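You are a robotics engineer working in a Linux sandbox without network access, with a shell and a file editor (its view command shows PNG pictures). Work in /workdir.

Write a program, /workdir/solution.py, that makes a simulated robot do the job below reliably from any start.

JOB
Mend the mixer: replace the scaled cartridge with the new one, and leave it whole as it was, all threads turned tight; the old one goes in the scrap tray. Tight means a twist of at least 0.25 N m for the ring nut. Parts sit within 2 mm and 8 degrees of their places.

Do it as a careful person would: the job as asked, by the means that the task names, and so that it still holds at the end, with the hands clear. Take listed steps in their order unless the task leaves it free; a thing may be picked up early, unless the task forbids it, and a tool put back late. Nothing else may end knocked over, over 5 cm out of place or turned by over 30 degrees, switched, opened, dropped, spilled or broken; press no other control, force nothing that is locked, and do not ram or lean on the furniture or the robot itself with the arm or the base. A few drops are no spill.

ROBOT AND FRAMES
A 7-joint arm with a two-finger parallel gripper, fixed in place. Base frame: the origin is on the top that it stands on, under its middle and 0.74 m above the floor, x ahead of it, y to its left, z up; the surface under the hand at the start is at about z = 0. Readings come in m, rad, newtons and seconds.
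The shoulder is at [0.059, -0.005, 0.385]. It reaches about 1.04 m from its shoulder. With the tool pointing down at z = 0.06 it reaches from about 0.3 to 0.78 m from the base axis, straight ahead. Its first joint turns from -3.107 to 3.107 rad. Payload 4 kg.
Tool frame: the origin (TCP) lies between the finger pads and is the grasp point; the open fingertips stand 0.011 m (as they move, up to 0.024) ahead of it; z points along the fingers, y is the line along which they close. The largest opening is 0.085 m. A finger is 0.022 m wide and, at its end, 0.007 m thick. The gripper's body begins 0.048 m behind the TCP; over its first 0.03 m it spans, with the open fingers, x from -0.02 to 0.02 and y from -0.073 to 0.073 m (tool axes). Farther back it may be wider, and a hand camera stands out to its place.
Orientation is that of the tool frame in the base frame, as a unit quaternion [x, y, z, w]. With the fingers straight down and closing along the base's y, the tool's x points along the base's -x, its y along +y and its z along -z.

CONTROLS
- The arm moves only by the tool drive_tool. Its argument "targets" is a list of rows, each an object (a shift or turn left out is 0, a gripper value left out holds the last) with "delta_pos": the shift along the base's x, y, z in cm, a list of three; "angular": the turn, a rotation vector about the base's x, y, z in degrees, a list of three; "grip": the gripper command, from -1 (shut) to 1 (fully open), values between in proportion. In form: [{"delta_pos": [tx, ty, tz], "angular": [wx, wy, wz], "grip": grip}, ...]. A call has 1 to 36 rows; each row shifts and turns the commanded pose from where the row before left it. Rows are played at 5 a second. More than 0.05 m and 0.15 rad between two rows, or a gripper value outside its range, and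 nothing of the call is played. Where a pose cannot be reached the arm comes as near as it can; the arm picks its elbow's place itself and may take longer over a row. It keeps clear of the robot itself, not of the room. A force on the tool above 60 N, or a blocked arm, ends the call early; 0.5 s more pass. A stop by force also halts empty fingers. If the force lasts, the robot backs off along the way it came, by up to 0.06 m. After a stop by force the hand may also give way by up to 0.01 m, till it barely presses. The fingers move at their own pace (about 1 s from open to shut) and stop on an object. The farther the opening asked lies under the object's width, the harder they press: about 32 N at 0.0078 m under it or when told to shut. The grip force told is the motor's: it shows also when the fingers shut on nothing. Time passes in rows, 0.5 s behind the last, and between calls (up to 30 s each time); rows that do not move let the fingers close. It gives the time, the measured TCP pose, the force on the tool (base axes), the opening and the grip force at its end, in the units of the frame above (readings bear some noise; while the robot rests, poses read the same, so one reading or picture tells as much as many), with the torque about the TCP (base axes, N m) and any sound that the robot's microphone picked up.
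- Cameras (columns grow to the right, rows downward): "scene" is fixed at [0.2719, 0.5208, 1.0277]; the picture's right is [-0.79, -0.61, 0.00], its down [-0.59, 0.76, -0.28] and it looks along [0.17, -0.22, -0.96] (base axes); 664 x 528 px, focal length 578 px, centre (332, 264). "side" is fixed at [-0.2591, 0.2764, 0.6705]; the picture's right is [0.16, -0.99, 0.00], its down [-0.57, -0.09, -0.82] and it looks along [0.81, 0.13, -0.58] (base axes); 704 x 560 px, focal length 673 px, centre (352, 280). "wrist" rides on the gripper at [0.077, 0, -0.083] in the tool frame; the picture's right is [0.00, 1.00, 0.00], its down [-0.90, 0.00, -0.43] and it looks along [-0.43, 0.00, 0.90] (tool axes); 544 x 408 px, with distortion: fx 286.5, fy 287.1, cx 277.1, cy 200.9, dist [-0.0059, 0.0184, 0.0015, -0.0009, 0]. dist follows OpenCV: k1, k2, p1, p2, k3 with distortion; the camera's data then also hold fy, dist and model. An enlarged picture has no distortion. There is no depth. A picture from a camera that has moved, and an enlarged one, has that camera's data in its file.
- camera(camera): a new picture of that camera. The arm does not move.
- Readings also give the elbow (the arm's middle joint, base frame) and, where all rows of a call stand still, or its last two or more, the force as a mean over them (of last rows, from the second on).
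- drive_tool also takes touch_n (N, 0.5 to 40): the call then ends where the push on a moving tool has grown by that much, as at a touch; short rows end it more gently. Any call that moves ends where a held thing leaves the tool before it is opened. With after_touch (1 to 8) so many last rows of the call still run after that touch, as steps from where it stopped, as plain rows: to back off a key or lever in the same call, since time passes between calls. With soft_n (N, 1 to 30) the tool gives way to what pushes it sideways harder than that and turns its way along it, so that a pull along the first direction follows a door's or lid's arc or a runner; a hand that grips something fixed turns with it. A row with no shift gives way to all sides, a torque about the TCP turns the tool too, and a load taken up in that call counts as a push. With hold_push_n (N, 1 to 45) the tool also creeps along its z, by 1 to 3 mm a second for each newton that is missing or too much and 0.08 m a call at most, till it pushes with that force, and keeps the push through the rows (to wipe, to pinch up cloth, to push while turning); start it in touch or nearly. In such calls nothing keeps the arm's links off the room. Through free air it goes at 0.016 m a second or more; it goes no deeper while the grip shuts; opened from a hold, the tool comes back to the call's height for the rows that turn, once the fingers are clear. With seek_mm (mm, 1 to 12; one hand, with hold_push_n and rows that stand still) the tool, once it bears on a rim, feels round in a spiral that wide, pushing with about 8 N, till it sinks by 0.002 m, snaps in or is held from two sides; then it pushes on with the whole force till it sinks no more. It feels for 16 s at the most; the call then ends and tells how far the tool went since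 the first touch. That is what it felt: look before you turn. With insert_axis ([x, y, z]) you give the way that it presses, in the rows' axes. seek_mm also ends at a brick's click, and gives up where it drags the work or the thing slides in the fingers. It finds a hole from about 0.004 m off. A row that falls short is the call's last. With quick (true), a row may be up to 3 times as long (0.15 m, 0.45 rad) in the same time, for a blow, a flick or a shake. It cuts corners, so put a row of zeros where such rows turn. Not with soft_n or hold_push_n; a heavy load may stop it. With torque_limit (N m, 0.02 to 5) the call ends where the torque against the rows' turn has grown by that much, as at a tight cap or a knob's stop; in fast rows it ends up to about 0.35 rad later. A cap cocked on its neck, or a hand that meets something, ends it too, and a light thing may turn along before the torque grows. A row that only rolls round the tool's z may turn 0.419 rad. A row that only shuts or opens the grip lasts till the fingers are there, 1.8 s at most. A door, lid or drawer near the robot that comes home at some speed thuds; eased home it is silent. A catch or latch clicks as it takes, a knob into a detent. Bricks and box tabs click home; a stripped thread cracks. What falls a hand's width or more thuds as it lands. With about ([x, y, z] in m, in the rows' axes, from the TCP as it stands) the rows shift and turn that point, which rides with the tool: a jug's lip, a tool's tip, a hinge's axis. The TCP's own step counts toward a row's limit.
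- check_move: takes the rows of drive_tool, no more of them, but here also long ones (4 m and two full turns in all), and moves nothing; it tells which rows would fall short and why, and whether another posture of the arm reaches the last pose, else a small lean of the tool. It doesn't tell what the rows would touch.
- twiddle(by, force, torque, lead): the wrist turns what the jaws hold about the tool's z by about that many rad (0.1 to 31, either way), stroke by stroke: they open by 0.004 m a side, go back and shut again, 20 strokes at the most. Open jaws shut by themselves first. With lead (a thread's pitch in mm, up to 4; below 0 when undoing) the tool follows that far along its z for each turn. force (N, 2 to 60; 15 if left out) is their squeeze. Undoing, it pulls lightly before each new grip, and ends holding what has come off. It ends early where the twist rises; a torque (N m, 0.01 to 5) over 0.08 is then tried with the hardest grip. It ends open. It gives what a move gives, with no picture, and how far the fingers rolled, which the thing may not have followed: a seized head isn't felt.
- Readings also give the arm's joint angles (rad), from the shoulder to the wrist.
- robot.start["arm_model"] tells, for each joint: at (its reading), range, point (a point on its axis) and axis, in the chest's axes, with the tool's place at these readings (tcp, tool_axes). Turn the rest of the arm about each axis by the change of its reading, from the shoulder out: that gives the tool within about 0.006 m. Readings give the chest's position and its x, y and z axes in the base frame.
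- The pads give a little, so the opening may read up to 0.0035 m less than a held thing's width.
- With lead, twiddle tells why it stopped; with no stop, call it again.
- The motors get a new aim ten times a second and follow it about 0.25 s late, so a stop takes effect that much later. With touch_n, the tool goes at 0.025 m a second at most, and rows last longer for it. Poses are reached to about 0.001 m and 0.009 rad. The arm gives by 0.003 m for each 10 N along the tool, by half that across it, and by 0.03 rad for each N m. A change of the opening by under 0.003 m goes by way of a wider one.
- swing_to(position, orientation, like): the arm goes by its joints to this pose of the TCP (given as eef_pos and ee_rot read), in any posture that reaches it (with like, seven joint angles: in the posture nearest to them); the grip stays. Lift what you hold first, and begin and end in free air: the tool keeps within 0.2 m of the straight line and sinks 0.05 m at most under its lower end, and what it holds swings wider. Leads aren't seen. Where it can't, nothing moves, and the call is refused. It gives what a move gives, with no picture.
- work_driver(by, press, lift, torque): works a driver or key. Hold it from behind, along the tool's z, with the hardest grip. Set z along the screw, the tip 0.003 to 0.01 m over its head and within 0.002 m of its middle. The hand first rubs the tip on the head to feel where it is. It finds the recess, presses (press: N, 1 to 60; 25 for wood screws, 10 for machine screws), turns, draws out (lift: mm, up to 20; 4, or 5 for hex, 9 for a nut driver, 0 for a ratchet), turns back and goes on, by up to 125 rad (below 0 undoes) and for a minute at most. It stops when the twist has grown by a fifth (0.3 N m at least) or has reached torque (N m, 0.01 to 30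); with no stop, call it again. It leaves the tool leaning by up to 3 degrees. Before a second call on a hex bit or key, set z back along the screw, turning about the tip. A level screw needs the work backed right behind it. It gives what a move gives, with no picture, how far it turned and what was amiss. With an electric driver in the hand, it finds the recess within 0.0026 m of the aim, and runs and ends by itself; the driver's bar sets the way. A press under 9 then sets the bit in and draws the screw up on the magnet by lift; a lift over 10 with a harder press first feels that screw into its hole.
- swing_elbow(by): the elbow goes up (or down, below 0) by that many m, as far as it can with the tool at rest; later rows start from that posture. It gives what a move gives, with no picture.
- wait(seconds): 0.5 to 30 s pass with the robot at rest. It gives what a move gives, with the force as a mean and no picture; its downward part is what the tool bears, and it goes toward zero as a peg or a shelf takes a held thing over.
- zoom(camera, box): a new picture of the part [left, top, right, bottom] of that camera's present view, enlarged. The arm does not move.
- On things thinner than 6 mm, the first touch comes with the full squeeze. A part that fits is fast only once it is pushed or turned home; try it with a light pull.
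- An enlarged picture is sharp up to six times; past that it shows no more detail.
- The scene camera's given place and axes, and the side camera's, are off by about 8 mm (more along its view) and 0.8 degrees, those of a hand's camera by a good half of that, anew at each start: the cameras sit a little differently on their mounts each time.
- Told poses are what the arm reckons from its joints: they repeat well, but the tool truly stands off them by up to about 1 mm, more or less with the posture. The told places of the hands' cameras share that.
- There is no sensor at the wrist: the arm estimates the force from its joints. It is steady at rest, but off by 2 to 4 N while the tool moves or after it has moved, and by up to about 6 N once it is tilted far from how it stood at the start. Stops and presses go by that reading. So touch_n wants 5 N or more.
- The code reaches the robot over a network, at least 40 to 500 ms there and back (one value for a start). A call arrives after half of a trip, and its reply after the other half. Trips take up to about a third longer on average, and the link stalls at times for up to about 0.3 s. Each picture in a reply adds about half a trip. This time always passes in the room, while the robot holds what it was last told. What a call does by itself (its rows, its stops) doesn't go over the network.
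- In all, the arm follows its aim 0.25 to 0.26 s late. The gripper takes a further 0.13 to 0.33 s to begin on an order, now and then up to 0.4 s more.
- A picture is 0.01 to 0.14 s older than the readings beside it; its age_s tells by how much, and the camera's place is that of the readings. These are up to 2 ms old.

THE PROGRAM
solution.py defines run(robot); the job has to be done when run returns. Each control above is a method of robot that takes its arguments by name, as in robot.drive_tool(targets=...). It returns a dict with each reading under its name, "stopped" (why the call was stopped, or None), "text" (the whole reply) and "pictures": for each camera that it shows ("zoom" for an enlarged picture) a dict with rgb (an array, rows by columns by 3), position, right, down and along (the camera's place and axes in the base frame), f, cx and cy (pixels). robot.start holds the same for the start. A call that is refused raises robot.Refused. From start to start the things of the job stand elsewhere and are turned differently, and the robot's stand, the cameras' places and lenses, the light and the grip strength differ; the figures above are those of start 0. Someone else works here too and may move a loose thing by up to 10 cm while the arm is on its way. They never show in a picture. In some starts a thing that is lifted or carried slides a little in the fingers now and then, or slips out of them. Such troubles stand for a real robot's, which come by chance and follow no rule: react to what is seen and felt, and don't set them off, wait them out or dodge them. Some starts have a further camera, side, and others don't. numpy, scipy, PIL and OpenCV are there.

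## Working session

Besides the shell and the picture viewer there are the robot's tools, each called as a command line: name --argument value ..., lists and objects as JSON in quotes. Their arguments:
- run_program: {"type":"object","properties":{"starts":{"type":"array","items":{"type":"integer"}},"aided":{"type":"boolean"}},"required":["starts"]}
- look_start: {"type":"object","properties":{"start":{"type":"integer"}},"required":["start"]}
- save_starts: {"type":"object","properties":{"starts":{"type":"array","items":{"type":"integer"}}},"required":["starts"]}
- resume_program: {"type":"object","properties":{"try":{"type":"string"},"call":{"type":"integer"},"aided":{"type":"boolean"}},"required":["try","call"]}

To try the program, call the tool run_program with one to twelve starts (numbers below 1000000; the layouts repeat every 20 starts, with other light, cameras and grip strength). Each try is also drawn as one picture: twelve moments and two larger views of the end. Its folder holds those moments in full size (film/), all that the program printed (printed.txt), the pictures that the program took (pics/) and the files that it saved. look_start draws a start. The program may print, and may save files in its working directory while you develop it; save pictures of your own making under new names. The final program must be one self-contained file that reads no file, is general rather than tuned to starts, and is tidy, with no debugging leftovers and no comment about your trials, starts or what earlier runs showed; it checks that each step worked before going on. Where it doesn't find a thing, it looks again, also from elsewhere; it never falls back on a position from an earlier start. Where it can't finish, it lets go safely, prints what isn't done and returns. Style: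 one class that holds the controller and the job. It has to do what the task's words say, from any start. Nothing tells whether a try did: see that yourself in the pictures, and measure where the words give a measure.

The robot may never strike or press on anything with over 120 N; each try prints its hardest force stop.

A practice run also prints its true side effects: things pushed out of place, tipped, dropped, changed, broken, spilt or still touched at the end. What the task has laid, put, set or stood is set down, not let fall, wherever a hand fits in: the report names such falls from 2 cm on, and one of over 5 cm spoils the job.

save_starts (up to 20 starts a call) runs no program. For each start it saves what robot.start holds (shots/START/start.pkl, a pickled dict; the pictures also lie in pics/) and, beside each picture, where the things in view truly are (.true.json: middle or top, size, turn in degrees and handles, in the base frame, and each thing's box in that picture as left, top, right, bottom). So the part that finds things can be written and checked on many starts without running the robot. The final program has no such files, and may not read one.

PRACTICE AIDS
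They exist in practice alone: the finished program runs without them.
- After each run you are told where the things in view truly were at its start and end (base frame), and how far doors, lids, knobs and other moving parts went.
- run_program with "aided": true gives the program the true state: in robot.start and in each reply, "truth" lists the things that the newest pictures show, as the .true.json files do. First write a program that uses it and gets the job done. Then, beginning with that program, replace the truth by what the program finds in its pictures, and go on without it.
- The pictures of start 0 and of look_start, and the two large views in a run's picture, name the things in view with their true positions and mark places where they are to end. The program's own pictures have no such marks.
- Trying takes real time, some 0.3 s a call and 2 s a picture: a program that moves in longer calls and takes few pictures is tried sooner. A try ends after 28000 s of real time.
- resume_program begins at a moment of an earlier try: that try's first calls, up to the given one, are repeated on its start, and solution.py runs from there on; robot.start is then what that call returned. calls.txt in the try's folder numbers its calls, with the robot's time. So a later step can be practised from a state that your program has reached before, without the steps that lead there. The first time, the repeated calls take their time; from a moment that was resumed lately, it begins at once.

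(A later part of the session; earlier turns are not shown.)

```bash
cd /workdir; ls; ls dev; ls runs | tail -20; wc -l dev/main.py
```

```text
dev
mont.py
pics
runs
shots
solution.py
start0
aided.py
ba0.py
build.sh
cal.pkl
drop.py
e1.py
e2.py
e3.py
e4.py
e5.py
e6.py
e7.py
e8.py
edlib.py
head.py
main.py
main_v1.py
main_v2.py
models.py
ov.py
seg.sh
sheet.py
sq.sh
stats.py
t_cal.py
t_cart.py
t_cart2.py
t_geo.py
t_hand.py
t_ins.py
t_lev.py
t_ov.py
t_plan.py
t_rec.py
t_rz.py
t_scene.py
t_tri.py
t_tune.py
t_yz.py
tail.py
vis.py
xlib.py
016_start6
016_start7
016_start8
016_start9
017_start13
017_start14
017_start15
017_start16
017_start17
017_start18
017_start19
017_start20
017_start25
017_start28
017_start29
017_start32
018_start1
018_start2
019_start1
019_start2
1325 dev/main.py
```

```bash
cd /workdir; sed -n 1,460p dev/main.py
```

```text
"""Mend a basin mixer: swap its scaled cartridge for the new one and build it up again.

Things are found by their colour or their edges and then measured by fitting solid models to
enlarged pictures. Poses are 4 x 4 matrices in the base frame; lengths are in m, angles in rad.
"""
from itertools import islice, product
from types import SimpleNamespace

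import cv2
import numpy as np
from numpy.linalg import inv, norm
from scipy import ndimage
from scipy.spatial.transform import Rotation


# ---------------------------------------------------------------- geometry

def pose(shift=(0, 0, 0), turn=(0, 0, 0)):
    frame = np.eye(4)
    frame[:3, :3] = cv2.Rodrigues(np.array(turn, float))[0]
    frame[:3, 3] = shift
    return frame


def apply(frame, points):
    return np.asarray(points) @ frame[:3, :3].T + frame[:3, 3]


def raised(frame, by):
    return pose((0, 0, by)) @ frame


def turned(frame, by):
    """The frame, turned on the spot about the vertical."""
    out = pose(turn=(0, 0, by)) @ frame
    out[:3, 3] = frame[:3, 3]
    return out


def grounded(frame, points):
    """The frame, raised or lowered till the lowest of its points lies on the table."""
    return raised(frame, -apply(frame, points)[:, 2].min())


def turn_of(frame):
    return Rotation.from_matrix(frame[:3, :3]).as_rotvec()


def tilt_of(frame):
    return np.arccos(np.clip(frame[2, 2], -1, 1))


def pointing(point, yaw, lean=0):
    """A tool pose with the fingers down, its x towards yaw, and its tip leaning that way."""
    return pose(point, (0, 0, yaw)) @ pose(turn=(np.pi, 0, 0)) @ pose(turn=(0, lean, 0))


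def backed(tool):
    """The tool, drawn back along its fingers till it is clear of what they were round."""
    return tool @ pose((0, 0, .035 / min(tool[2, 2], -.55)))


def wrap(angle):
    return (angle + np.pi) % (2 * np.pi) - np.pi


def azimuth(point):
    return np.arctan2(point[1] - SHOULDER[1], point[0] - SHOULDER[0])


def heading(tool):
    return np.arctan2(tool[0, 1], -tool[1, 1])


def circle(count):
    return np.arange(count) * 2 * np.pi / count


def tube(z, r, bore=0, at=(0, 0), rims=(0, 1)):
    """An upright cylinder or cone; rims names the ends that show as edges."""
    return SimpleNamespace(round=True, z=z, r=np.broadcast_to(r, 2), bore=bore,
                           at=np.array([*at, 0.]), rims=rims)


def box(x, y, z):
    low, high = np.sort([x, y, z]).T
    return SimpleNamespace(round=False, low=low, high=high)


def gap(solids, points):
    """The distance of each point from the solids, below 0 inside them."""
    least = np.full(points.shape[:-1], np.inf)
    x, y, z = np.moveaxis(points, -1, 0)
    for s in solids:
        if s.round:
            r = np.hypot(x - s.at[0], y - s.at[1])
            sides = [r - np.interp(z, s.z, s.r), s.z[0] - z, z - s.z[1]]
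            sides += [s.bore - r] if s.bore else []
        else:
            sides = [np.maximum(a - c, c - b) for c, a, b in zip((x, y, z), s.low, s.high)]
        least = np.minimum(least, np.maximum.reduce(sides))
    return least


def edges(solids, step, eye=(1, 0, 0)):
    """Points on the solids' edges and on their contours as seen from eye, with the tangents."""
    rows, lines = [], []
    for s in solids:
        if s.round:
            for end in s.rims:
                for r in filter(None, (s.r[end], s.bore)):
                    a = circle(max(8, int(2 * np.pi * r / step)))
                    ring = np.c_[r * np.cos(a), r * np.sin(a), s.z[end] + 0 * a]
                    rows.append(np.c_[s.at + ring, -np.sin(a), np.cos(a), 0 * a])
            x, y, z = eye - s.at
            level = s.r[0] + (s.r[1] - s.r[0]) * (z - s.z[0]) / (s.z[1] - s.z[0])
            if abs(level) < np.hypot(x, y):
                for a in np.arctan2(y, x) + np.array([1, -1]) * np.arccos(level / np.hypot(x, y)):
                    lines.append(s.at + np.c_[s.r * np.cos(a), s.r * np.sin(a), s.z])
        else:
            corner = [np.where([i & 1, i & 2, i & 4], s.high, s.low) for i in range(8)]
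            lines += [(corner[i], corner[i | b]) for i in range(8) for b in (1, 2, 4) if not i & b]
    for p, q in lines:
        count = max(1, int(norm(q - p) / step))
        along = (np.arange(count)[:, None] + .5) / count
        rows.append(np.c_[p + along * (q - p), np.tile((q - p) / norm(q - p), (count, 1))])
    rows = np.vstack(rows)
    return rows[:, :3], rows[:, 3:]


# ---------------------------------------------------------------- the robot and the things

SHOULDER = np.array([.06, 0, .385])
UPPER_ARM, FOREARM, HAND = .421, .314, .3095
OPEN = .085
STAND = [tube((0, .45), .1, at=SHOULDER[:2])]
WRIST = [tube((-.35, -.078), .048), box((.03, .11), (-.05, .05), (-.14, -.075))]


def arm_pose(joints):
    """The tool's pose for seven joint angles."""
    frame = pose(SHOULDER)
    axes = [(0, 0, 1), *[(0, 1, 0), (0, 0, -1)] * 3]
    for angle, axis, length in zip(joints, axes, (0, UPPER_ARM, 0, FOREARM, 0, HAND, 0)):
        frame = frame @ pose(turn=angle * np.array(axis)) @ pose((0, 0, length))
    return frame @ pose(turn=(0, 0, np.pi))


def posture(tool):
    """Joint angles that bring the tool to a pose, with the elbow up and the forearm least rolled."""
    x, y, z = tool[:3, 3] - HAND * tool[:3, 2] - SHOULDER
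    span = np.clip(norm([x, y, z]), .2, .73)
    elbow = np.arccos((span ** 2 - UPPER_ARM ** 2 - FOREARM ** 2) / (2 * UPPER_ARM * FOREARM))
    shoulder = np.arctan2(np.hypot(x, y), z) - np.arcsin(FOREARM * np.sin(elbow) / span)
    arm = [np.arctan2(y, x), shoulder, 0, elbow]
    wrist = inv(arm_pose([*arm, 0, 0, 0])) @ tool
    first = np.arctan2(-wrist[1, 2], wrist[0, 2])
    last = np.arctan2(-wrist[2, 1], -wrist[2, 0])
    ways = [(wrap(first + flip), tilt_of(wrist) * side, wrap(last + flip))
            for flip, side in ((0, -1), (np.pi, 1))]
    return np.r_[arm, min(ways, key=lambda way: abs(way[0]) + 10 * max(0, abs(way[2]) - 2.6))]


def fingers(opening):
    half = opening / 2
    tip = .0105 + .0135 * np.sqrt(max(0, 1 - (opening / .086) ** 2))
    solids = [box((-.02, .02), (-.073, .073), (-.078, -.048))]
    for side in (1, -1):
        solids += [box((-.011, .011), (side * half, side * (half + .008)), (-.02, tip)),
                   box((-.013, .013), (side * half, side * (half + .028)), (-.05, tip - .014))]
    return solids


def pinches(height, width, yaws=circle(12)):
    """Grips across a round part at a height: tool poses in its frame, each with the opening."""
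    return [(pointing((0, 0, height), yaw), width) for yaw in yaws]


def end_pinches(length):
    return [(pose((0, 0, length / 2), (side * np.pi / 2, 0, 0)), length) for side in (1, -1)]


def thing(title, shape, tumbles=(), **facts):
    """A thing's model. Its origin is the middle of its foot, its x the way it faces.

    shape: the solids that are fitted to pictures; bulk: those that the hand keeps clear of;
    tumbles: the turns about its x and then y with which it may come to rest after a fall;
    tint: ranges of log(red / green) and log(blue / green) against the table, if it has a colour;
    yaws: the turns in which it looks different; sure: the fit that tells it is there;
    seat, entry: heights of its foot when home on the mixer and just before it is guided;
    grip, width: height of the TCP over its foot, and the opening, in the usual grip from above;
    pinches: other grips, for when it has tumbled; sway: the tilt from which it rights itself.
    """
    points = np.vstack([edges(shape, .008)[0], (0, 0, 0)])
    centre = (points.min(0) + points.max(0)) / 2
    rests = [grounded(pose(turn=(0, y, 0)) @ pose(turn=(x, 0, 0)), points)
             for x, y in ((0, 0), *tumbles)]
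    usual = dict(bulk=shape, tint=None, yaws=[0], sure=.15, sway=0)
    return SimpleNamespace(title=title, shape=shape, points=points, centre=centre, rests=rests,
                           size=norm(points - centre, axis=1).max(), **{**usual, **facts})


BOLTS = [tube((.0095, .0147), .0056, at=(x, y), rims=(1,))
         for x in (-.04, .04) for y in (-.07, .07)]
PLATE = [box((-.055, .055), (-.085, .085), (0, .0095)), *BOLTS]
PLATE_EDGE = [*(box((x, .97 * x), (-.085, .085), (0, .0095)) for x in (-.055, .055)),
              *(box((-.055, .055), (y, .98 * y), (0, .0095)) for y in (-.085, .085))]
BODY = [tube((.0095, .0155), .0303, rims=(1,)), tube((.01, .098), .026, rims=(1,)),
        box((0, .1243), (-.017, .017), (.055, .07))]
THREAD = [tube((.098, .108), .0205)]
# The leaflet slopes away behind the mixer; that side is kept clear.
BEHIND = [box((-.45, x), (-.35, .35), (0, z)) for x, z in ((-.06, .09), (-.09, .18), (-.125, .27))]
RED_DOT, BLUE_DOT = (0, -.0081, .0567), (0, .0081, .0567)
CARTRIDGE = [tube((.005, .037), .0176), tube((.037, .055), .0126),
             tube((.055, .0565), (.0126, .011), rims=()),
             box((-.0045, .0045), (-.0045, .0045), (.0565, .0783)),
             *(tube((.055, z), .0022, at=(x, y), rims=(1,)) for x, y, z in (RED_DOT, BLUE_DOT))]
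TRAY_FLOOR = .004
TRAY_WALLS = [*(box((x, 1.06 * x), (-.065, .065), (0, .035)) for x in (-.052, .052)),
              *(box((-.055, .055), (y, 1.05 * y), (0, .035)) for y in (-.062, .062))]
NUT_LOOSE, NUT_PITCH = .1035, .0015
ON_SIDE, ON_HEAD = (np.pi / 2, 0), (np.pi, 0)
AS_CARTRIDGE = dict(shape=CARTRIDGE, tumbles=[ON_SIDE], yaws=circle(24)[:12], seat=.075, entry=.11,
                    grip=.082, width=.009, pinches=pinches(.027, .0352) + end_pinches(.076))

THINGS = {
    'mixer': thing('mixer', PLATE + BODY, bulk=PLATE + BODY + THREAD,
                   tint=((-.35, -.04), (.06, .4)), yaws=circle(48), sure=.1),
    'tray': thing('scrap tray', [box((-.052, .052), (-.062, .062), (0, .035))], bulk=TRAY_WALLS,
                  tint=((.65, 3), (-2, .3)), yaws=circle(48)[:24], sure=.05),
    'lever': thing('lever', [tube((0, .029), .0233, rims=(0,)),
                             tube((.029, .031), (.0233, .022), rims=(1,)),
                             box((.021, .089), (-.009, .009), (.022, .03))],
                   [ON_HEAD, (np.pi / 2, .14), (-np.pi / 2, .14), (0, .32)], yaws=circle(48),
                   seat=.1305, entry=.159, grip=.024, width=.047, sway=.55,
                   pinches=pinches(.014, .047, circle(4)) + end_pinches(.031)),
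    'dome': thing('dome cover', [tube((.0004, .0215), .0261, .0244, rims=(0,)),
                                 tube((.0215, .0275), (.0261, .0235), .0205, rims=(1,)),
                                 tube((.0275, .032), (.0235, .0135), .0134, rims=(1,))],
                  [ON_SIDE, ON_HEAD], seat=.098, entry=.121, grip=.024, width=.0524,
                  pinches=pinches(.012, .0524) + end_pinches(.032)),
    'nut': thing('ring nut', [tube((0, .0132), .0233, .021, rims=(0,)),
                              tube((.0132, .0174), .0233, .0132)],
                 [ON_SIDE, ON_HEAD], tint=((.1, .62), (-3, -.45)), seat=.099, entry=.122,
                 grip=.024, width=.0465, pinches=pinches(.0087, .0465) + end_pinches(.0174)),
    'old': thing('scaled cartridge', sure=.12, **AS_CARTRIDGE),
    'new': thing('new cartridge', tint=((-2, -.25), (.25, 2)), **AS_CARTRIDGE),
}


class Setback(Exception):
    """A step did not work out and has to be begun again."""


class Mender:
    """Sees, moves the arm, and does the job."""

    def __init__(self, robot):
        self.robot = robot
        self.sound = ''         # the last thing heard
        self.read(robot.start)
        self.aim = self.tool
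        self.lenses = robot.start['pictures']
        self.mount = inv(self.tool) @ self.camera_pose(self.lenses['wrist'])
        self.trim = np.eye(4)   # the wrist camera's true pose within its told one
        self.at = {}            # where each thing was last seen or put
        self.lost = {}          # the points near which things have gone missing
        self.shunned = []       # points on the table where something unseen was in the way
        self.held = None        # the name of the part in the fingers, ...
        self.grip = None        # ... the grip that was chosen for it ...
        self.hold = None        # ... and its pose in the tool frame
        self.mounted = set()    # the parts that are, or may have fallen, on the mixer
        self.handled = set()    # the parts that the fingers have closed on
        self.overviews = []

    # ------------------------------------------------------------ pictures

    @staticmethod
    def camera_pose(picture):
        axes = np.array([picture[key] for key in ('right', 'down', 'along')]).T
        return pose(picture['position'], Rotation.from_matrix(axes).as_rotvec())

    def look(self, point=None, radius=None, camera='wrist'):
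        """A picture without distortion: the whole view, or that radius round a point."""
        lens = self.lenses[camera]
        size = np.array(lens['rgb'].shape[1::-1])
        middle = half = size / 2
        if point is not None:
            wrist = self.tool @ self.mount @ self.trim
            p = apply(inv(wrist if camera == 'wrist' else self.camera_pose(lens)), point)
            half = size * np.clip(lens['f'] * radius / p[2] / size[1], .05, .5)
            middle = np.clip(p[:2] / p[2] * lens['f'] + [lens['cx'], lens['cy']], half, size - half)
        corners = np.r_[middle - half, middle + half].round().astype(int).tolist()
        picture = self.robot.zoom(camera=camera, box=corners)['pictures']['zoom']
        told = self.camera_pose(picture)
        hand = [(fingers(self.width), told @ inv(self.mount))] if camera == 'wrist' else []
        return SimpleNamespace(rgb=cv2.GaussianBlur(picture['rgb'].astype(np.float32), (0, 0), .7),
                               told=told, hand=hand, f=picture['f'], free=None,
                               centre=np.array([picture['cx'], picture['cy']]))

    def eye(self, view):
        return view.told @ self.trim if view.hand else view.told

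    def pixels(self, view, points, eye=None):
        p = apply(inv(self.eye(view) if eye is None else eye), points)
        return p[..., :2] / np.maximum(p[..., 2:], 1e-3) * view.f + view.centre

    def ground(self, view, pixel, height):
        """The point at that height which shows at the pixel."""
        eye = self.eye(view)
        ray = eye[:3, :3] @ [*((pixel - view.centre) / view.f), 1]
        return eye[:3, 3] + ray * (height - eye[2, 3]) / min(ray[2], -1e-3)

    def scale(self, view, point):
        """Pixels to the metre at a point."""
        return view.f / max(apply(inv(self.eye(view)), point)[2], .02)

    @staticmethod
    def sample(image, pixels, border=cv2.BORDER_REPLICATE):
        return cv2.remap(image, pixels.astype(np.float32), None, cv2.INTER_LINEAR, borderMode=border)

    @staticmethod
    def chroma(view):
        """Each pixel's log(red / green) and log(blue / green), against the picture's usual grey."""
        light = np.log(view.rgb + 8)
        chroma = light[..., ::2] - light[..., 1:2]
        grey = np.abs(chroma).max(2) < .35
        return chroma - (np.median(chroma[grey], axis=0) if grey.any() else 0).astype(np.float32)

    def tinted(self, view, tint):
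        low, high = np.transpose(tint)
        chroma = self.chroma(view)
        return ((chroma > low) & (chroma < high)).all(2).astype(np.float32)

    @staticmethod
    def creases(image):
        """Each pixel's edge as a complex number: its strength (0 to 1) and twice its direction."""
        light = np.log(image + 30)
        slope = np.atleast_3d(cv2.Sobel(light, -1, 1, 0) + 1j * cv2.Sobel(light, -1, 0, 1)) / 8
        return (slope ** 2).sum(2) / ((np.abs(slope) ** 2).sum(2) + .03 ** 2)

    def silhouette(self, view, bodies, margin=0):
        mask = np.zeros(view.rgb.shape[:2], np.uint8)
        for solids, frame in bodies:
            for solid in solids:
                outline = self.pixels(view, apply(frame, edges([solid], .004)[0]))
                hull = cv2.convexHull(np.clip(outline, -4000, 4000).astype(np.int32))
                cv2.fillConvexPoly(mask, hull, 1)
        return cv2.dilate(mask, np.ones((2 * margin + 1,) * 2, np.uint8)) > 0

    def bodies(self, but=None):
        """The solids of all known things, each with its pose."""
        frames = {**self.at, **({self.held: self.tool @ self.hold} if self.held else {})}
        return [(THINGS[name].bulk, frame) for name, frame in frames.items() if name != but]

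    def taken(self, view, but):
        """The pixels that show the hand or known things; of the plate, only its edge counts."""
        bodies = [(PLATE_EDGE + solids[1:] if solids[0] is PLATE[0] else solids, frame)
                  for solids, frame in self.bodies(but)]
        return self.silhouette(view, bodies + view.hand, 4)

    # ------------------------------------------------------------ fitting models to pictures

    def outline(self, view, eye, solids, frame, covers, step):
        """The model's edge points that the view shows: in its frame, as pixels, and normals."""
        seen_from = apply(inv(frame), eye[:3, 3])
        points, tangents = edges(solids, step, seen_from)
        rays = seen_from - points
        reach = np.minimum(np.geomspace(.001, .2, 36), norm(rays, axis=1)[:, None])
        rays = points[:, None] + reach[..., None] * (rays / norm(rays, axis=1)[:, None])[:, None]
        shown = (gap(solids, rays) > -.0002).all(1)
        for others, place in [*covers, *view.hand]:
            shown[shown] = (gap(others, apply(inv(place) @ frame, rays[shown])) > 0).all(1)
        pixels = self.pixels(view, apply(frame, points), eye)
        along = self.pixels(view, apply(frame, points + 1e-4 * tangents), eye) - pixels
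        length = norm(along, axis=1)
        shown &= ((pixels > 3) & (pixels < np.array(view.rgb.shape[1::-1]) - 4)).all(1)
        shown &= length > .35 * np.median(length)
        return points[shown], pixels[shown], along[shown] / length[shown, None] @ [[0, 1], [-1, 0]]

    def profiles(self, view, pixels, normals, reach):
        """How clearly the picture shows an edge at each step along each normal."""
        across = pixels[:, None] + np.arange(-reach - 10, reach + 11)[:, None] * normals[:, None]
        along = (normals @ [[0, -1], [1, 0]])[:, None]
        colour = np.mean([self.sample(view.rgb, across + k * along)
                          for k in (-3, -1.5, 0, 1.5, 3)], axis=0)
        slope = norm(np.gradient(colour, axis=1), axis=2) / (colour.mean(2) + 40)
        slope /= ndimage.maximum_filter1d(slope, 21, axis=1) + .015
        slope = np.clip(slope - ndimage.uniform_filter1d(slope, 11, axis=1), 0, None)
        return (slope if view.free is None else slope * self.sample(view.free, across))[:, 10:-10]

    @staticmethod
    def best_step(profiles, jacobian, spread, offset):
        """The step of the unknowns that lays the most points on edges, and how well it does."""
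        count, unknowns = jacobian.shape
        reach, rows = profiles.shape[1] // 2, np.arange(count)

        def blur(table, width):
            return ndimage.gaussian_filter1d(table, width, axis=1, mode='constant')

        def pick(table, steps):
            where = np.clip(steps @ jacobian.T + reach, 0, 2 * reach - 1e-3)
            i = where.astype(int)
            return table[rows, i] * (1 - where + i) + table[rows, i + 1] * (where - i)

        def merit(steps, width):
            fit = pick(blur(profiles, width), steps).mean(1) * width ** .5
            return fit - .001 * ((steps + offset) ** 2).sum(1)

        random, coarse = np.random.default_rng(0), max(1, spread / 6)
        power, axes = np.linalg.eigh(jacobian.T @ jacobian / count)
        steps = random.normal(size=(1500, unknowns)) * random.uniform(.2, 1.3, (1500, 1))
        steps = steps * np.minimum(1, spread / np.sqrt(np.abs(power) + 1e-9)) @ axes.T
        still = np.zeros((1, unknowns))
        steps = np.vstack([still, steps[np.argsort(-merit(steps, coarse))[:24]]])
        for width in np.geomspace(coarse, 1, 4):
            mass = blur(profiles, width)
            goal = blur(profiles * np.arange(-reach, reach + 1), width) / (mass + 1e-9)
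            trust = mass ** 2 / (mass + .03) / (mass + .1) / (2 * width) ** 2
            for _ in range(5):
                weight = pick(trust, steps)
                normal = (weight[:, None] * jacobian.T) @ jacobian + np.eye(unknowns)
                pull = (weight * pick(goal, steps)) @ jacobian - offset
                steps = np.linalg.solve(normal, pull[..., None])[..., 0]
        steps = np.vstack([steps, still])
        merits = merit(steps, 1)
        return steps[merits.argmax()], merits.max()

    def fit(self, views, solids, guess, play, covers=(), pivot=None, camera_play=(0,) * 6, step=.002):
        """Fits a model near a guess of its pose; gives the pose, a score and the camera's trim.

        play holds the likely errors of three shifts and three turns in the pivot frame, which is
        the base's axes at the model's origin unless given.
        """
        pivot = pose(guess[:3, 3]) if pivot is None else pivot
        play = np.diag(np.r_[play, camera_play])
        play = play[play.any(1)]

        def place(unknowns):
            shift, turn, camera_shift, camera_turn = (unknowns @ play).reshape(4, 3)
            return pivot @ pose(shift, turn) @ inv(pivot) @ guess, pose(camera_shift, camera_turn)

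        unknowns, score = np.zeros(len(play)), 0
        for narrowing in (1, .5, .2, .05):
            frame, trim = place(unknowns)
            nudged = [place(unknowns + .01 * unit) for unit in np.eye(len(play))]
            slopes, outlines = [], []
            for view in views:
                eye = self.eye(view)
                points, pixels, normals = self.outline(view, eye @ trim, solids, frame, covers, step)
                if len(points) > 5:
                    moved = [self.pixels(view, apply(f, points), eye @ t) for f, t in nudged]
                    slopes.append(((moved - pixels) * normals).sum(2).T / .01)
                    outlines.append((view, pixels, normals))
            if sum(map(len, slopes)) < 20:
                return SimpleNamespace(pose=guess, score=0, trim=np.eye(4))
            jacobian = np.vstack(slopes)
            spread = norm(jacobian, axis=1) * narrowing
            reach = int(min(120, 3 * spread.max())) + 6
            profiles = np.vstack([self.profiles(*outline, reach) for outline in outlines])
```

```bash
cd /workdir; sed -n 460,900p dev/main.py
```

```text
            profiles = np.vstack([self.profiles(*outline, reach) for outline in outlines])
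            change, score = self.best_step(profiles, jacobian, np.median(spread), unknowns)
            unknowns = unknowns + change
        frame, trim = place(unknowns)
        return SimpleNamespace(pose=frame, score=score, trim=trim)

    def keyed(self, view, cartridge):
        """The standing cartridge's pose, turned to where its red and blue dots show."""
        chroma = self.chroma(view)
        warmth = np.clip(chroma[..., 0] - chroma[..., 1], -.7, .7)
        turns = [cartridge @ pose(turn=(0, 0, yaw)) for yaw in circle(4)]
        dots = self.pixels(view, np.array([apply(turn, [RED_DOT, BLUE_DOT]) for turn in turns]))
        match = self.sample(warmth, dots) @ [1, -1]
        if match.max() < .3:
            raise Setback("the cartridge's dots do not show")
        return turns[match.argmax()]

    # ------------------------------------------------------------ finding things

    def candidates(self, name, view):
        """Places in a wide view that may hold the thing, the likeliest first."""
        item = THINGS[name]
        height = .01 if name == 'mixer' else .02
        cue = self.tinted(view, item.tint) if item.tint else np.abs(self.creases(view.rgb)) > .5
        if name == 'mixer':
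            cue *= view.rgb.mean(2) < .9 * np.median(view.rgb)
        if name in self.handled and not view.hand:
            change = np.log((view.rgb + 8) / (self.overviews[0].rgb + 8))
            cue *= ndimage.maximum_filter(np.abs(change - np.median(change)).max(2), 3) > .15
        cue = cue * ~self.taken(view, name)
        width = .4 * min(item.size, .08 if item.tint else .035) * view.f / self.eye(view)[2, 3]
        near, far = (cv2.GaussianBlur(cue.astype(np.float32), (0, 0), k * width) for k in (1, 3))
        heat = near - far
        peaks = (heat == ndimage.maximum_filter(heat, int(4 * width))) & (heat > .04)
        found = []
        for row, column in np.argwhere(peaks):
            point = self.ground(view, np.array([column, row]), height)
            weight = heat[row, column]
            if name in self.lost:
                weight *= np.exp(-norm(point[:2] - self.lost[name][:2]) / .2)
            if name == 'mixer' or self.in_work_area(point):
                found.append((weight, point))
        return [point for _, point in sorted(found, key=lambda entry: -entry[0])]

    def in_work_area(self, point):
        forward, aside, _ = apply(inv(self.at['mixer']), point)
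        return -.17 < forward < .45 and abs(aside) < .5 and .16 < norm(point[:2] - SHOULDER[:2]) < .95

    def recognise(self, name, view, point):
        """Fits of the thing to an enlarged view, in the ways that it may rest; the best first."""
        item = THINGS[name]
        shrink = min(1, 1 / (.0013 * self.scale(view, point)))
        view.free = 1 - self.taken(view, name).astype(np.float32)
        creases = self.creases(view.rgb)
        if item.tint:
            tinted = self.tinted(view, item.tint)
            creases += self.creases(20 * cv2.GaussianBlur(tinted, (0, 0), 1.5))
        field = (np.dstack([creases.real, creases.imag]) * view.free[..., None]).astype(np.float32)
        field = cv2.resize(field, None, fx=shrink, fy=shrink, interpolation=cv2.INTER_AREA)
        field = cv2.copyMakeBorder(cv2.GaussianBlur(field, (0, 0), 1), *[15] * 4, cv2.BORDER_CONSTANT)
        fits = []
        for rest in item.rests:
            guesses = []
            for yaw in item.yaws if abs(rest[2, 2]) > .9 else circle(48):
                frame = pose(turn=(0, 0, yaw)) @ rest
                frame[:2, 3] += point[:2] - apply(frame, item.centre)[:2]
                _, pixels, normals = self.outline(view, self.eye(view), item.shape, frame, (), .004)
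                if len(pixels) < 10:
                    continue
                cells = (pixels * shrink).round().astype(int)
                low, high = cells.min(0), cells.max(0)
                stencil = np.zeros((*(high - low + 1)[::-1], 2), np.float32)
                doubled = (normals @ [1, 1j]) ** 2 / len(cells)
                np.add.at(stencil, tuple((cells - low).T[::-1]), np.c_[doubled.real, doubled.imag])
                _, match, _, corner = cv2.minMaxLoc(cv2.matchTemplate(field, stencil, cv2.TM_CCORR))
                centre = apply(frame, item.centre)
                pixel = self.pixels(view, centre) + (corner - low - 15) / shrink
                guesses.append((match, pose(self.ground(view, pixel, centre[2]) - centre) @ frame))
            guesses.sort(key=lambda entry: -entry[0])
            fits += [self.refit(name, [view], guess, .003, .06) for _, guess in guesses[:3]]
        if item.tint:
            areas = [self.silhouette(view, [(item.shape, fit.pose)]) for fit in fits]
            fits = [fit for fit, area in zip(fits, areas) if tinted[area].sum() > .1 * area.sum()]
        return sorted(fits, key=lambda fit: -fit.score)

    def refit(self, name, views, guess, shift, turn, rocking=0):
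        """Fits a thing near the guess; the fit counts less where known things hide much of it."""
        item, covers = THINGS[name], self.bodies(but=name)
        play = (shift, shift, .05 * rocking, rocking, rocking, turn)
        fit = self.fit(views, item.shape, guess, play, covers, pose(apply(guess, item.centre)),
                       step=max(.002, item.size / 25))
        shown, whole = (sum(len(self.outline(view, self.eye(view), item.shape, fit.pose, c, .004)[0])
                            for view in views) for c in (covers, ()))
        fit.score *= min(1, shown / (.6 * whole + 1))
        return fit

    def spot(self, name, camera, ruled_out=()):
        """Poses at which a camera seems to show the thing from here, the likeliest first."""
        item, fits = THINGS[name], []
        points = (point for point in self.candidates(name, self.look(camera=camera))
                  if all(norm(point[:2] - other[:2]) > .025 for other in ruled_out))
        for point in islice(points, 5):
            fits += self.recognise(name, self.look(point, item.size + .04, camera), point)[:1]
            if fits and fits[-1].score > 1.5 * item.sure + .04:
                break
        fits.sort(key=lambda fit: -fit.score)
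        return [fit.pose for fit in fits if fit.score > .7 * item.sure]

    def look_out(self, point, distance=.21, turn=0):
        """Brings the wrist camera over a point, turning the hand by at least so much."""
        def effort(tool):
            change = norm(turn_of(inv(self.aim) @ tool))
            return self.strain(tool) + .3 * change + 5 * (norm(tool[:3, 3] - foot) - distance)

        foot = point * (1, 1, 0)
        tools = [pointing(foot, heading(self.aim) + yaw, lean) @ pose((0, 0, -distance - more))
                 for yaw in wrap(circle(12)) if abs(yaw) >= turn
                 for lean in np.linspace(-.6, .6, 9) for more in (0, .06, .12)]
        self.hop(self.roomiest(tools, effort, self.crowding))

    def examine(self, name, point):
        """Looks at a place from two sides; tells whether both views show the thing there."""
        item, views, guesses = THINGS[name], [], []
        for turn in (0, 1):
            self.look_out(point, .17, turn)
            views.append(self.look(point, item.size + .03))
            guesses += [fit.pose for fit in self.recognise(name, views[-1], point)[:4]]
        best, most = None, .8 * item.sure
        for guess, (rocking, weight) in product(guesses, ((0, 1), (.1, .8))):
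            fit = self.refit(name, views, guess, .003, .06, rocking)
            lowest = apply(fit.pose, item.points)[:, 2].min()
            if fit.score * weight > most and lowest > -.005:
                best, most = raised(fit.pose, -lowest * (lowest < .005)), fit.score * weight
        if best is not None:
            self.at[name] = best
        return best is not None

    def search(self, name):
        """Finds a thing off the mixer: where it last was, else wherever a camera shows it."""
        item, mixer = THINGS[name], self.at['mixer']
        if name in self.at:
            last = self.at[name]
            point = self.lose(name, apply(last, item.centre))
            self.look_out(point)
            view = self.look(point, item.size + .04)
            fit = max([*self.recognise(name, view, point), self.refit(name, [view], last, .003, .06)],
                      key=lambda fit: fit.score)
            if (fit.score > .8 * item.sure and abs(tilt_of(fit.pose) - tilt_of(last)) < item.sway + .1
                    and norm(apply(fit.pose, item.centre) - point) < .025):
                self.at[name] = fit.pose
                return
        places = [apply(mixer, (x, y, 0)) for x in (.05, .27) for y in (.15, -.15, .36, -.36)]
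        start = self.lost.get(name, mixer[:3, 3])
        places = sorted(filter(self.in_work_area, places), key=lambda place: norm(place - start))
        ruled_out = []
        for place in (start, *places):
            for camera in ('wrist', 'scene'):
                if camera == 'wrist':
                    self.look_out(place, .3)
                for guess in self.spot(name, camera, ruled_out)[:2]:
                    ruled_out.append(apply(guess, item.centre))
                    if self.in_work_area(ruled_out[-1]) and self.examine(name, ruled_out[-1]):
                        return
        raise Setback(f'the {item.title} is not to be seen')

    def lose(self, name, point):
        self.at.pop(name, None)
        self.lost[name] = point
        return point

    def survey(self):
        """Finds the mixer, calibrates the wrist camera on it, and finds the loose things."""
        view = self.look(camera='scene')
        middle = azimuth(self.ground(view, view.centre, 0))
        for swing in (None, .6, 0, -.6):
            if swing is not None:
                way = middle + swing
                self.move(pointing((SHOULDER[0] + .5 * np.cos(way), .5 * np.sin(way), .38), way))
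            for camera in ('scene', 'wrist'):
                self.overviews.append(self.look(camera=camera))
                if any(self.calibrate(guess) for guess in self.spot('mixer', camera)[:1]):
                    return
        raise Setback('the mixer is not to be seen')

    def calibrate(self, guess):
        """Measures the mixer and the wrist camera's true pose together, from several sides."""
        centre, way = guess[:3, 3], azimuth(guess[:3, 3])
        self.move(pointing(centre + (0, 0, .36), way + .8))
        self.overviews.append(self.look())
        views = [self.look(centre, .15)]
        whole = [*PLATE, *BODY, tube((.098, .16), .024), box((0, .089), (-.01, .01), (.152, .16))]
        fits = [self.fit(views, whole, turned(guess, flip), (.012, .012, .006, 0, 0, .03), step=.004)
                for flip in (0, np.pi)]
        best = max(fits, key=lambda fit: fit.score)
        if best.score < THINGS['mixer'].sure:
            return False
        mixer = raised(best.pose, -best.pose[2, 3])
        for yaw in (1.9, .65, -.65, -1.9):
            self.move(pointing(mixer[:3, 3] + (0, 0, .22), way + yaw))
            views.append(self.look(mixer[:3, 3], .115))
        fit = self.triangulate(views, mixer, [(whole[len(PLATE):], mixer)])
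        if fit.score < .28:
            self.trim = np.eye(4)
            self.move(raised(self.aim, .15))
            return False
        self.at['mixer'] = fit.pose
        self.mounted = {'lever', 'dome', 'nut', 'old'}
        for name in sorted(self.mounted):
            self.at[name] = raised(fit.pose, THINGS[name].seat)
        return True

    def triangulate(self, views, mixer, covers):
        """Finds the camera's trim and the mixer's pose with which all views agree."""
        seen = [self.fit([view], PLATE, mixer, (.008, .008, .006, 0, 0, .02), covers, step=.004)
                for view in views]
        terms = np.vstack([np.c_[-view.told[:3, :3], np.eye(3, 2)] for view in views])
        solved = np.linalg.lstsq(terms, np.ravel([fit.pose[:3, 3] for fit in seen]), rcond=None)[0]
        self.trim = pose(solved[:3])
        mixer = pose((*solved[3:], 0), turn_of(max(seen, key=lambda fit: fit.score).pose))
        play, camera_play = np.array([.002, .002, 0, 0, 0, .01]), np.repeat([.004, .006], 3)
        for solids, narrowing, step in ((PLATE, 1, .004), (PLATE, 1, .004), (BOLTS, .6, .0015)):
            fit = self.fit(views, solids, mixer, play * narrowing, covers, None,
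                           camera_play * narrowing, step)
            mixer, self.trim = fit.pose, self.trim @ fit.trim
        return fit

    def sight_mixer(self):
        """Measures the mixer afresh, as the arm's errors differ from posture to posture."""
        mixer = self.at['mixer']
        fit = self.fit([self.look(mixer[:3, 3], .1)], BOLTS, mixer, (.001, .001, 0, 0, 0, 0),
                       self.bodies(but='mixer') + [(BODY, mixer)], step=.0015)
        if fit.score > .2 and norm(fit.pose[:3, 3] - mixer[:3, 3]) < .003:
            self.at['mixer'] = fit.pose

    def inspect(self, name):
        """Looks whether a part is on the mixer; gives its pose in the mixer's frame, or None."""
        item, mixer = THINGS[name], self.at['mixer']
        if norm(self.aim[:2, 3] - mixer[:2, 3]) > .02 or self.aim[2, 2] > -.9:
            self.hop(min((mixer @ pointing((0, 0, .2), yaw) for yaw in circle(4)), key=self.strain))
        self.move(raised(self.aim, .2 - self.aim[2, 3]))
        self.sight_mixer()
        mixer = self.at['mixer']
        view = self.look(apply(mixer, (0, 0, .13)), .05)
        home, covers = raised(mixer, item.seat), [(BODY + THREAD, mixer)]
        fit = self.fit([view], item.shape, home, (.0005, .0005, .003, .01, .01, .03), covers)
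        if fit.score < item.sure:
            fit = max((self.fit([view], item.shape, raised(home, up), (.002, .002, .005, .1, .1, .2),
                                covers) for up in (0, .01, .02)), key=lambda fit: fit.score)
        if fit.score < item.sure or fit.pose[2, 3] < item.seat - .003:
            return None
        self.at[name] = fit.pose
        return inv(mixer) @ fit.pose

    def locate(self, name):
        """Finds a part, on the mixer or off it."""
        if name in self.mounted and (self.inspect(name) is not None or name not in self.handled):
            return
        self.mounted.discard(name)
        self.search(name)
        if name == 'new' and tilt_of(self.at[name]) < .1:
            self.at[name] = self.keyed(self.confirm(name), self.at[name])

    # ------------------------------------------------------------ moving the arm

    def read(self, reply):
        self.reply = reply
        self.tool = pose(reply['eef_pos'], Rotation.from_quat(reply['ee_rot']).as_rotvec())
        self.width = reply['gripper_width']
        self.sound = reply.get('heard', self.sound)

    def drive(self, rows, **options):
        return self.follow(self.robot.drive_tool(targets=rows, **options))

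    def follow(self, reply):
        """Takes in a move's reply and tells why it stopped; notices a part that has slipped out."""
        self.read(reply)
        stop = reply['stopped'] or 'out of reach' * ('out of reach' in reply['text'])
        if stop:
            self.aim = self.tool
        if self.held and ('left the tool' in stop or self.width < self.grip.width - .004):
            name, self.held = self.held, None
            self.lose(name, self.tool[:3, 3])
            if norm(self.tool[:2, 3] - self.at['mixer'][:2, 3]) < .1:
                self.mounted.add(name)
            raise Setback(f'the {THINGS[name].title} slipped out')
        return stop

    def path(self, start, goal, step, turn):
        """Poses that swing round the base from start to goal without winding up the wrist."""
        ends = []
        for frame, roll in ((start, self.reply['joint angles'][6]), (goal, 0)):
            x, y, z = frame[:3, 3] - SHOULDER
            way = np.arctan2(y, x)
            way = ends[0][0] + wrap(way - ends[0][0]) if ends else way
            ends.append([way, np.hypot(x, y), z, way + roll + wrap(heading(frame) - way - roll)])
        first, last = np.array(ends)
        upright = turned(start, -first[3])
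        tilt = turn_of(turned(goal, -last[3]) @ inv(upright))
        length = np.hypot(max(first[1], last[1]) * (last - first)[0], norm((last - first)[1:3]))
        count = max(1, length / step, np.hypot(last[3] - first[3], norm(tilt)) / turn)
        poses = []
        for share in np.linspace(0, 1, int(np.ceil(count)) + 1):
            way, out, z, yaw = first + share * (last - first)
            frame = pose(turn=(0, 0, yaw)) @ pose(turn=share * tilt) @ upright
            frame[:3, 3] = SHOULDER + (out * np.cos(way), out * np.sin(way), z)
            poses.append(frame)
        return poses

    def move(self, goal, step=.04, turn=.14, opening=None, **limit):
        """Moves to the goal. With a touch or torque limit, tells False if that ended it early."""
        poses, sent, rows = self.path(self.aim, goal, step, turn)[1:], self.aim, []
        for frame in poses:
            shift = np.round(100 * (frame[:3, 3] - sent[:3, 3]), 2)
            angle = np.round(np.degrees(turn_of(frame @ inv(sent))), 1)
            place = sent[:3, 3] + shift / 100
            sent = pose(turn=np.radians(angle)) @ sent
            sent[:3, 3] = place
            rows.append({'delta_pos': shift.tolist(), 'angular': angle.tolist()})
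        if opening is not None:
            rows[0]['grip'] = min(1, 2 * opening / OPEN - 1)
        self.aim = sent
        for i in range(0, len(rows), 36):
            stop = self.drive(rows[i:i + 36], **limit)
            if limit and 'asked' in stop:
                return False
            if stop:
                raise Setback(f'the arm did not get there ({stop})')
        return True

    def swing(self, goal):
        """Goes to the goal by the joints, which brings the elbow up and the wrist back in order."""
        try:
            reply = self.robot.swing_to(position=goal[:3, 3].tolist(), like=posture(goal).tolist(),
                                        orientation=Rotation.from_matrix(goal[:3, :3]).as_quat().tolist())
        except self.robot.Refused:
            self.move(goal)
        else:
            self.aim = goal
            if stop := self.follow(reply):
                raise Setback(f'the arm did not get there ({stop})')

    def settle(self, goal, tolerance=.0005):
        """Nudges the tool, in free air, till it reads as the goal."""
        for _ in range(3):
            shift, angle = goal[:3, 3] - self.tool[:3, 3], turn_of(goal @ inv(self.tool))
            if norm(shift * (1, 1, .5)) < tolerance and norm(angle) < 16 * tolerance:
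                break
            self.aim = pose(goal[:3, 3] - .7 * shift) @ pose(turn=-.7 * angle) @ pose(-goal[:3, 3]) @ goal
            self.move(goal)

    def hop(self, goal, opening=None):
        """Goes up, across and down to the goal; where room is short, it feels its way down."""
        joints = np.array(self.reply['joint angles'])
        leaning = max(self.aim[2, 2], goal[2, 2]) > -.9
        swinging = leaning or (np.abs(joints[2::2]) > (1.2, 1.5, 3)).any()
        for height in np.arange(.1, .4, .015):
            up, over = (raised(end, max(0, height - end[2, 3])) for end in (self.aim, goal))
            route = self.path(up, over, .03, .3)
            if swinging:
                lift = up[2, 3] - self.aim[2, 3]
                route = [raised(arm_pose(joints + share * (posture(over) - joints)), lift * (1 - share))
                         for share in np.linspace(0, 1, 4 + 2 * len(route))]
            if all(self.clearance(tool, .08) > .02 for tool in route):
                break
        if up[2, 3] > self.aim[2, 3] + .002:
            self.move(up)
        if swinging:
            self.swing(over)
        if opening or not swinging:
            self.move(over, .025 if self.held else .04, opening=opening)
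        while over[2, 3] > goal[2, 3] + .002 and self.clearance(raised(over, -.01), .08) > .005:
            over = raised(over, max(-.01, goal[2, 3] - over[2, 3]))
        if over[2, 3] < self.aim[2, 3] - .002:
            self.move(over)
        if over[2, 3] > goal[2, 3] + .002 and not self.move(goal, .005, touch_n=10):
            raise Setback('the hand met something on its way down')
        self.settle(goal, .0012)

    def set_fingers(self, opening):
        self.drive([{'grip': min(1, 2 * opening / OPEN - 1)}])

    def release(self):
        name, self.held = self.held, None
        self.at[name] = self.tool @ self.hold
        self.set_fingers(self.width + .022)

    # ------------------------------------------------------------ choosing grips and places

    @staticmethod
    def strain(tool):
        """How awkward a tool pose is for the arm; 10 and more is out of reach."""
        arm = tool[:3, 3] - HAND * tool[:3, 2] - SHOULDER
        span = norm(arm)
        if not .27 < span < .715:
            return 10 + 50 * abs(span - .5)
        way = np.arctan2(arm[1], arm[0])
        bend = np.arccos((FOREARM ** 2 + span ** 2 - UPPER_ARM ** 2) / (2 * FOREARM * span))
        slope = np.arcsin(arm[2] / span) - bend
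        forearm = [np.cos(slope) * np.cos(way), np.cos(slope) * np.sin(way), np.sin(slope)]
        roll = abs(wrap(heading(tool) - way))
        beyond = (roll > 2.4) + (tool[:3, 2] @ forearm < -.35)
        lean = np.arccos(min(1, -tool[2, 2]))
        return 10 * beyond + 3 * lean + .1 * roll ** 2 + 40 * max(0, abs(span - .5) - .19)

    def clearance(self, tool, floor=None, opening=None, but=None, load=None):
        """The least distance of the hand, with what it holds, from the things and from a floor."""
        half = min(OPEN, self.width if opening is None else opening) / 2
        hand = [*fingers(2 * half), *WRIST, box((-.011, .011), (-half, half), (-.048, .01))]
        load = apply(self.hold, THINGS[self.held].points) if self.held else load
        points = edges(hand, .015)[0]
        points = apply(tool, points if load is None else np.vstack([points, load]))
        bodies = self.bodies(but=self.held or but) + [(BEHIND, self.at['mixer']), (STAND, pose())]
        gaps = [gap(solids, apply(inv(frame), points)).min() for solids, frame in bodies]
        gaps += [gap(hand, apply(inv(tool) @ frame, THINGS[name].points)).min()
                 for name, frame in self.at.items() if name not in (self.held, but)]
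        return min(gaps) if floor is None else min(*gaps, points[:, 2].min() - floor)

    def crowding(self, tool, room=.02, **options):
        clearance = self.clearance(tool, **options)
        return 4 * max(0, 1 - clearance / room) + 10 * (clearance < 0)

    def hindrance(self, name, grip, opening):
        """The crowding of a grip on a loose part, and of the way out with the part in hand."""
        tool = self.at[name] @ grip
        crowding = self.crowding(tool, .012, opening=opening, but=name)
        load = apply(inv(grip), THINGS[name].points)
        for up in (0, .025, .05):
            if crowding < 10:
                crowding += self.crowding(raised(backed(tool), up), .004, opening=opening, but=name,
                                          load=load)
        return crowding

    @staticmethod
    def roomiest(options, effort, crowding):
        """The option with the least effort and crowding together; crowding is slow to work out."""
        best, least = None, np.inf
        for cost, i in sorted((effort(option), i) for i, option in enumerate(options))[:600]:
            if cost >= least:
                break
            cost += crowding(options[i])
            if cost < least:
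```

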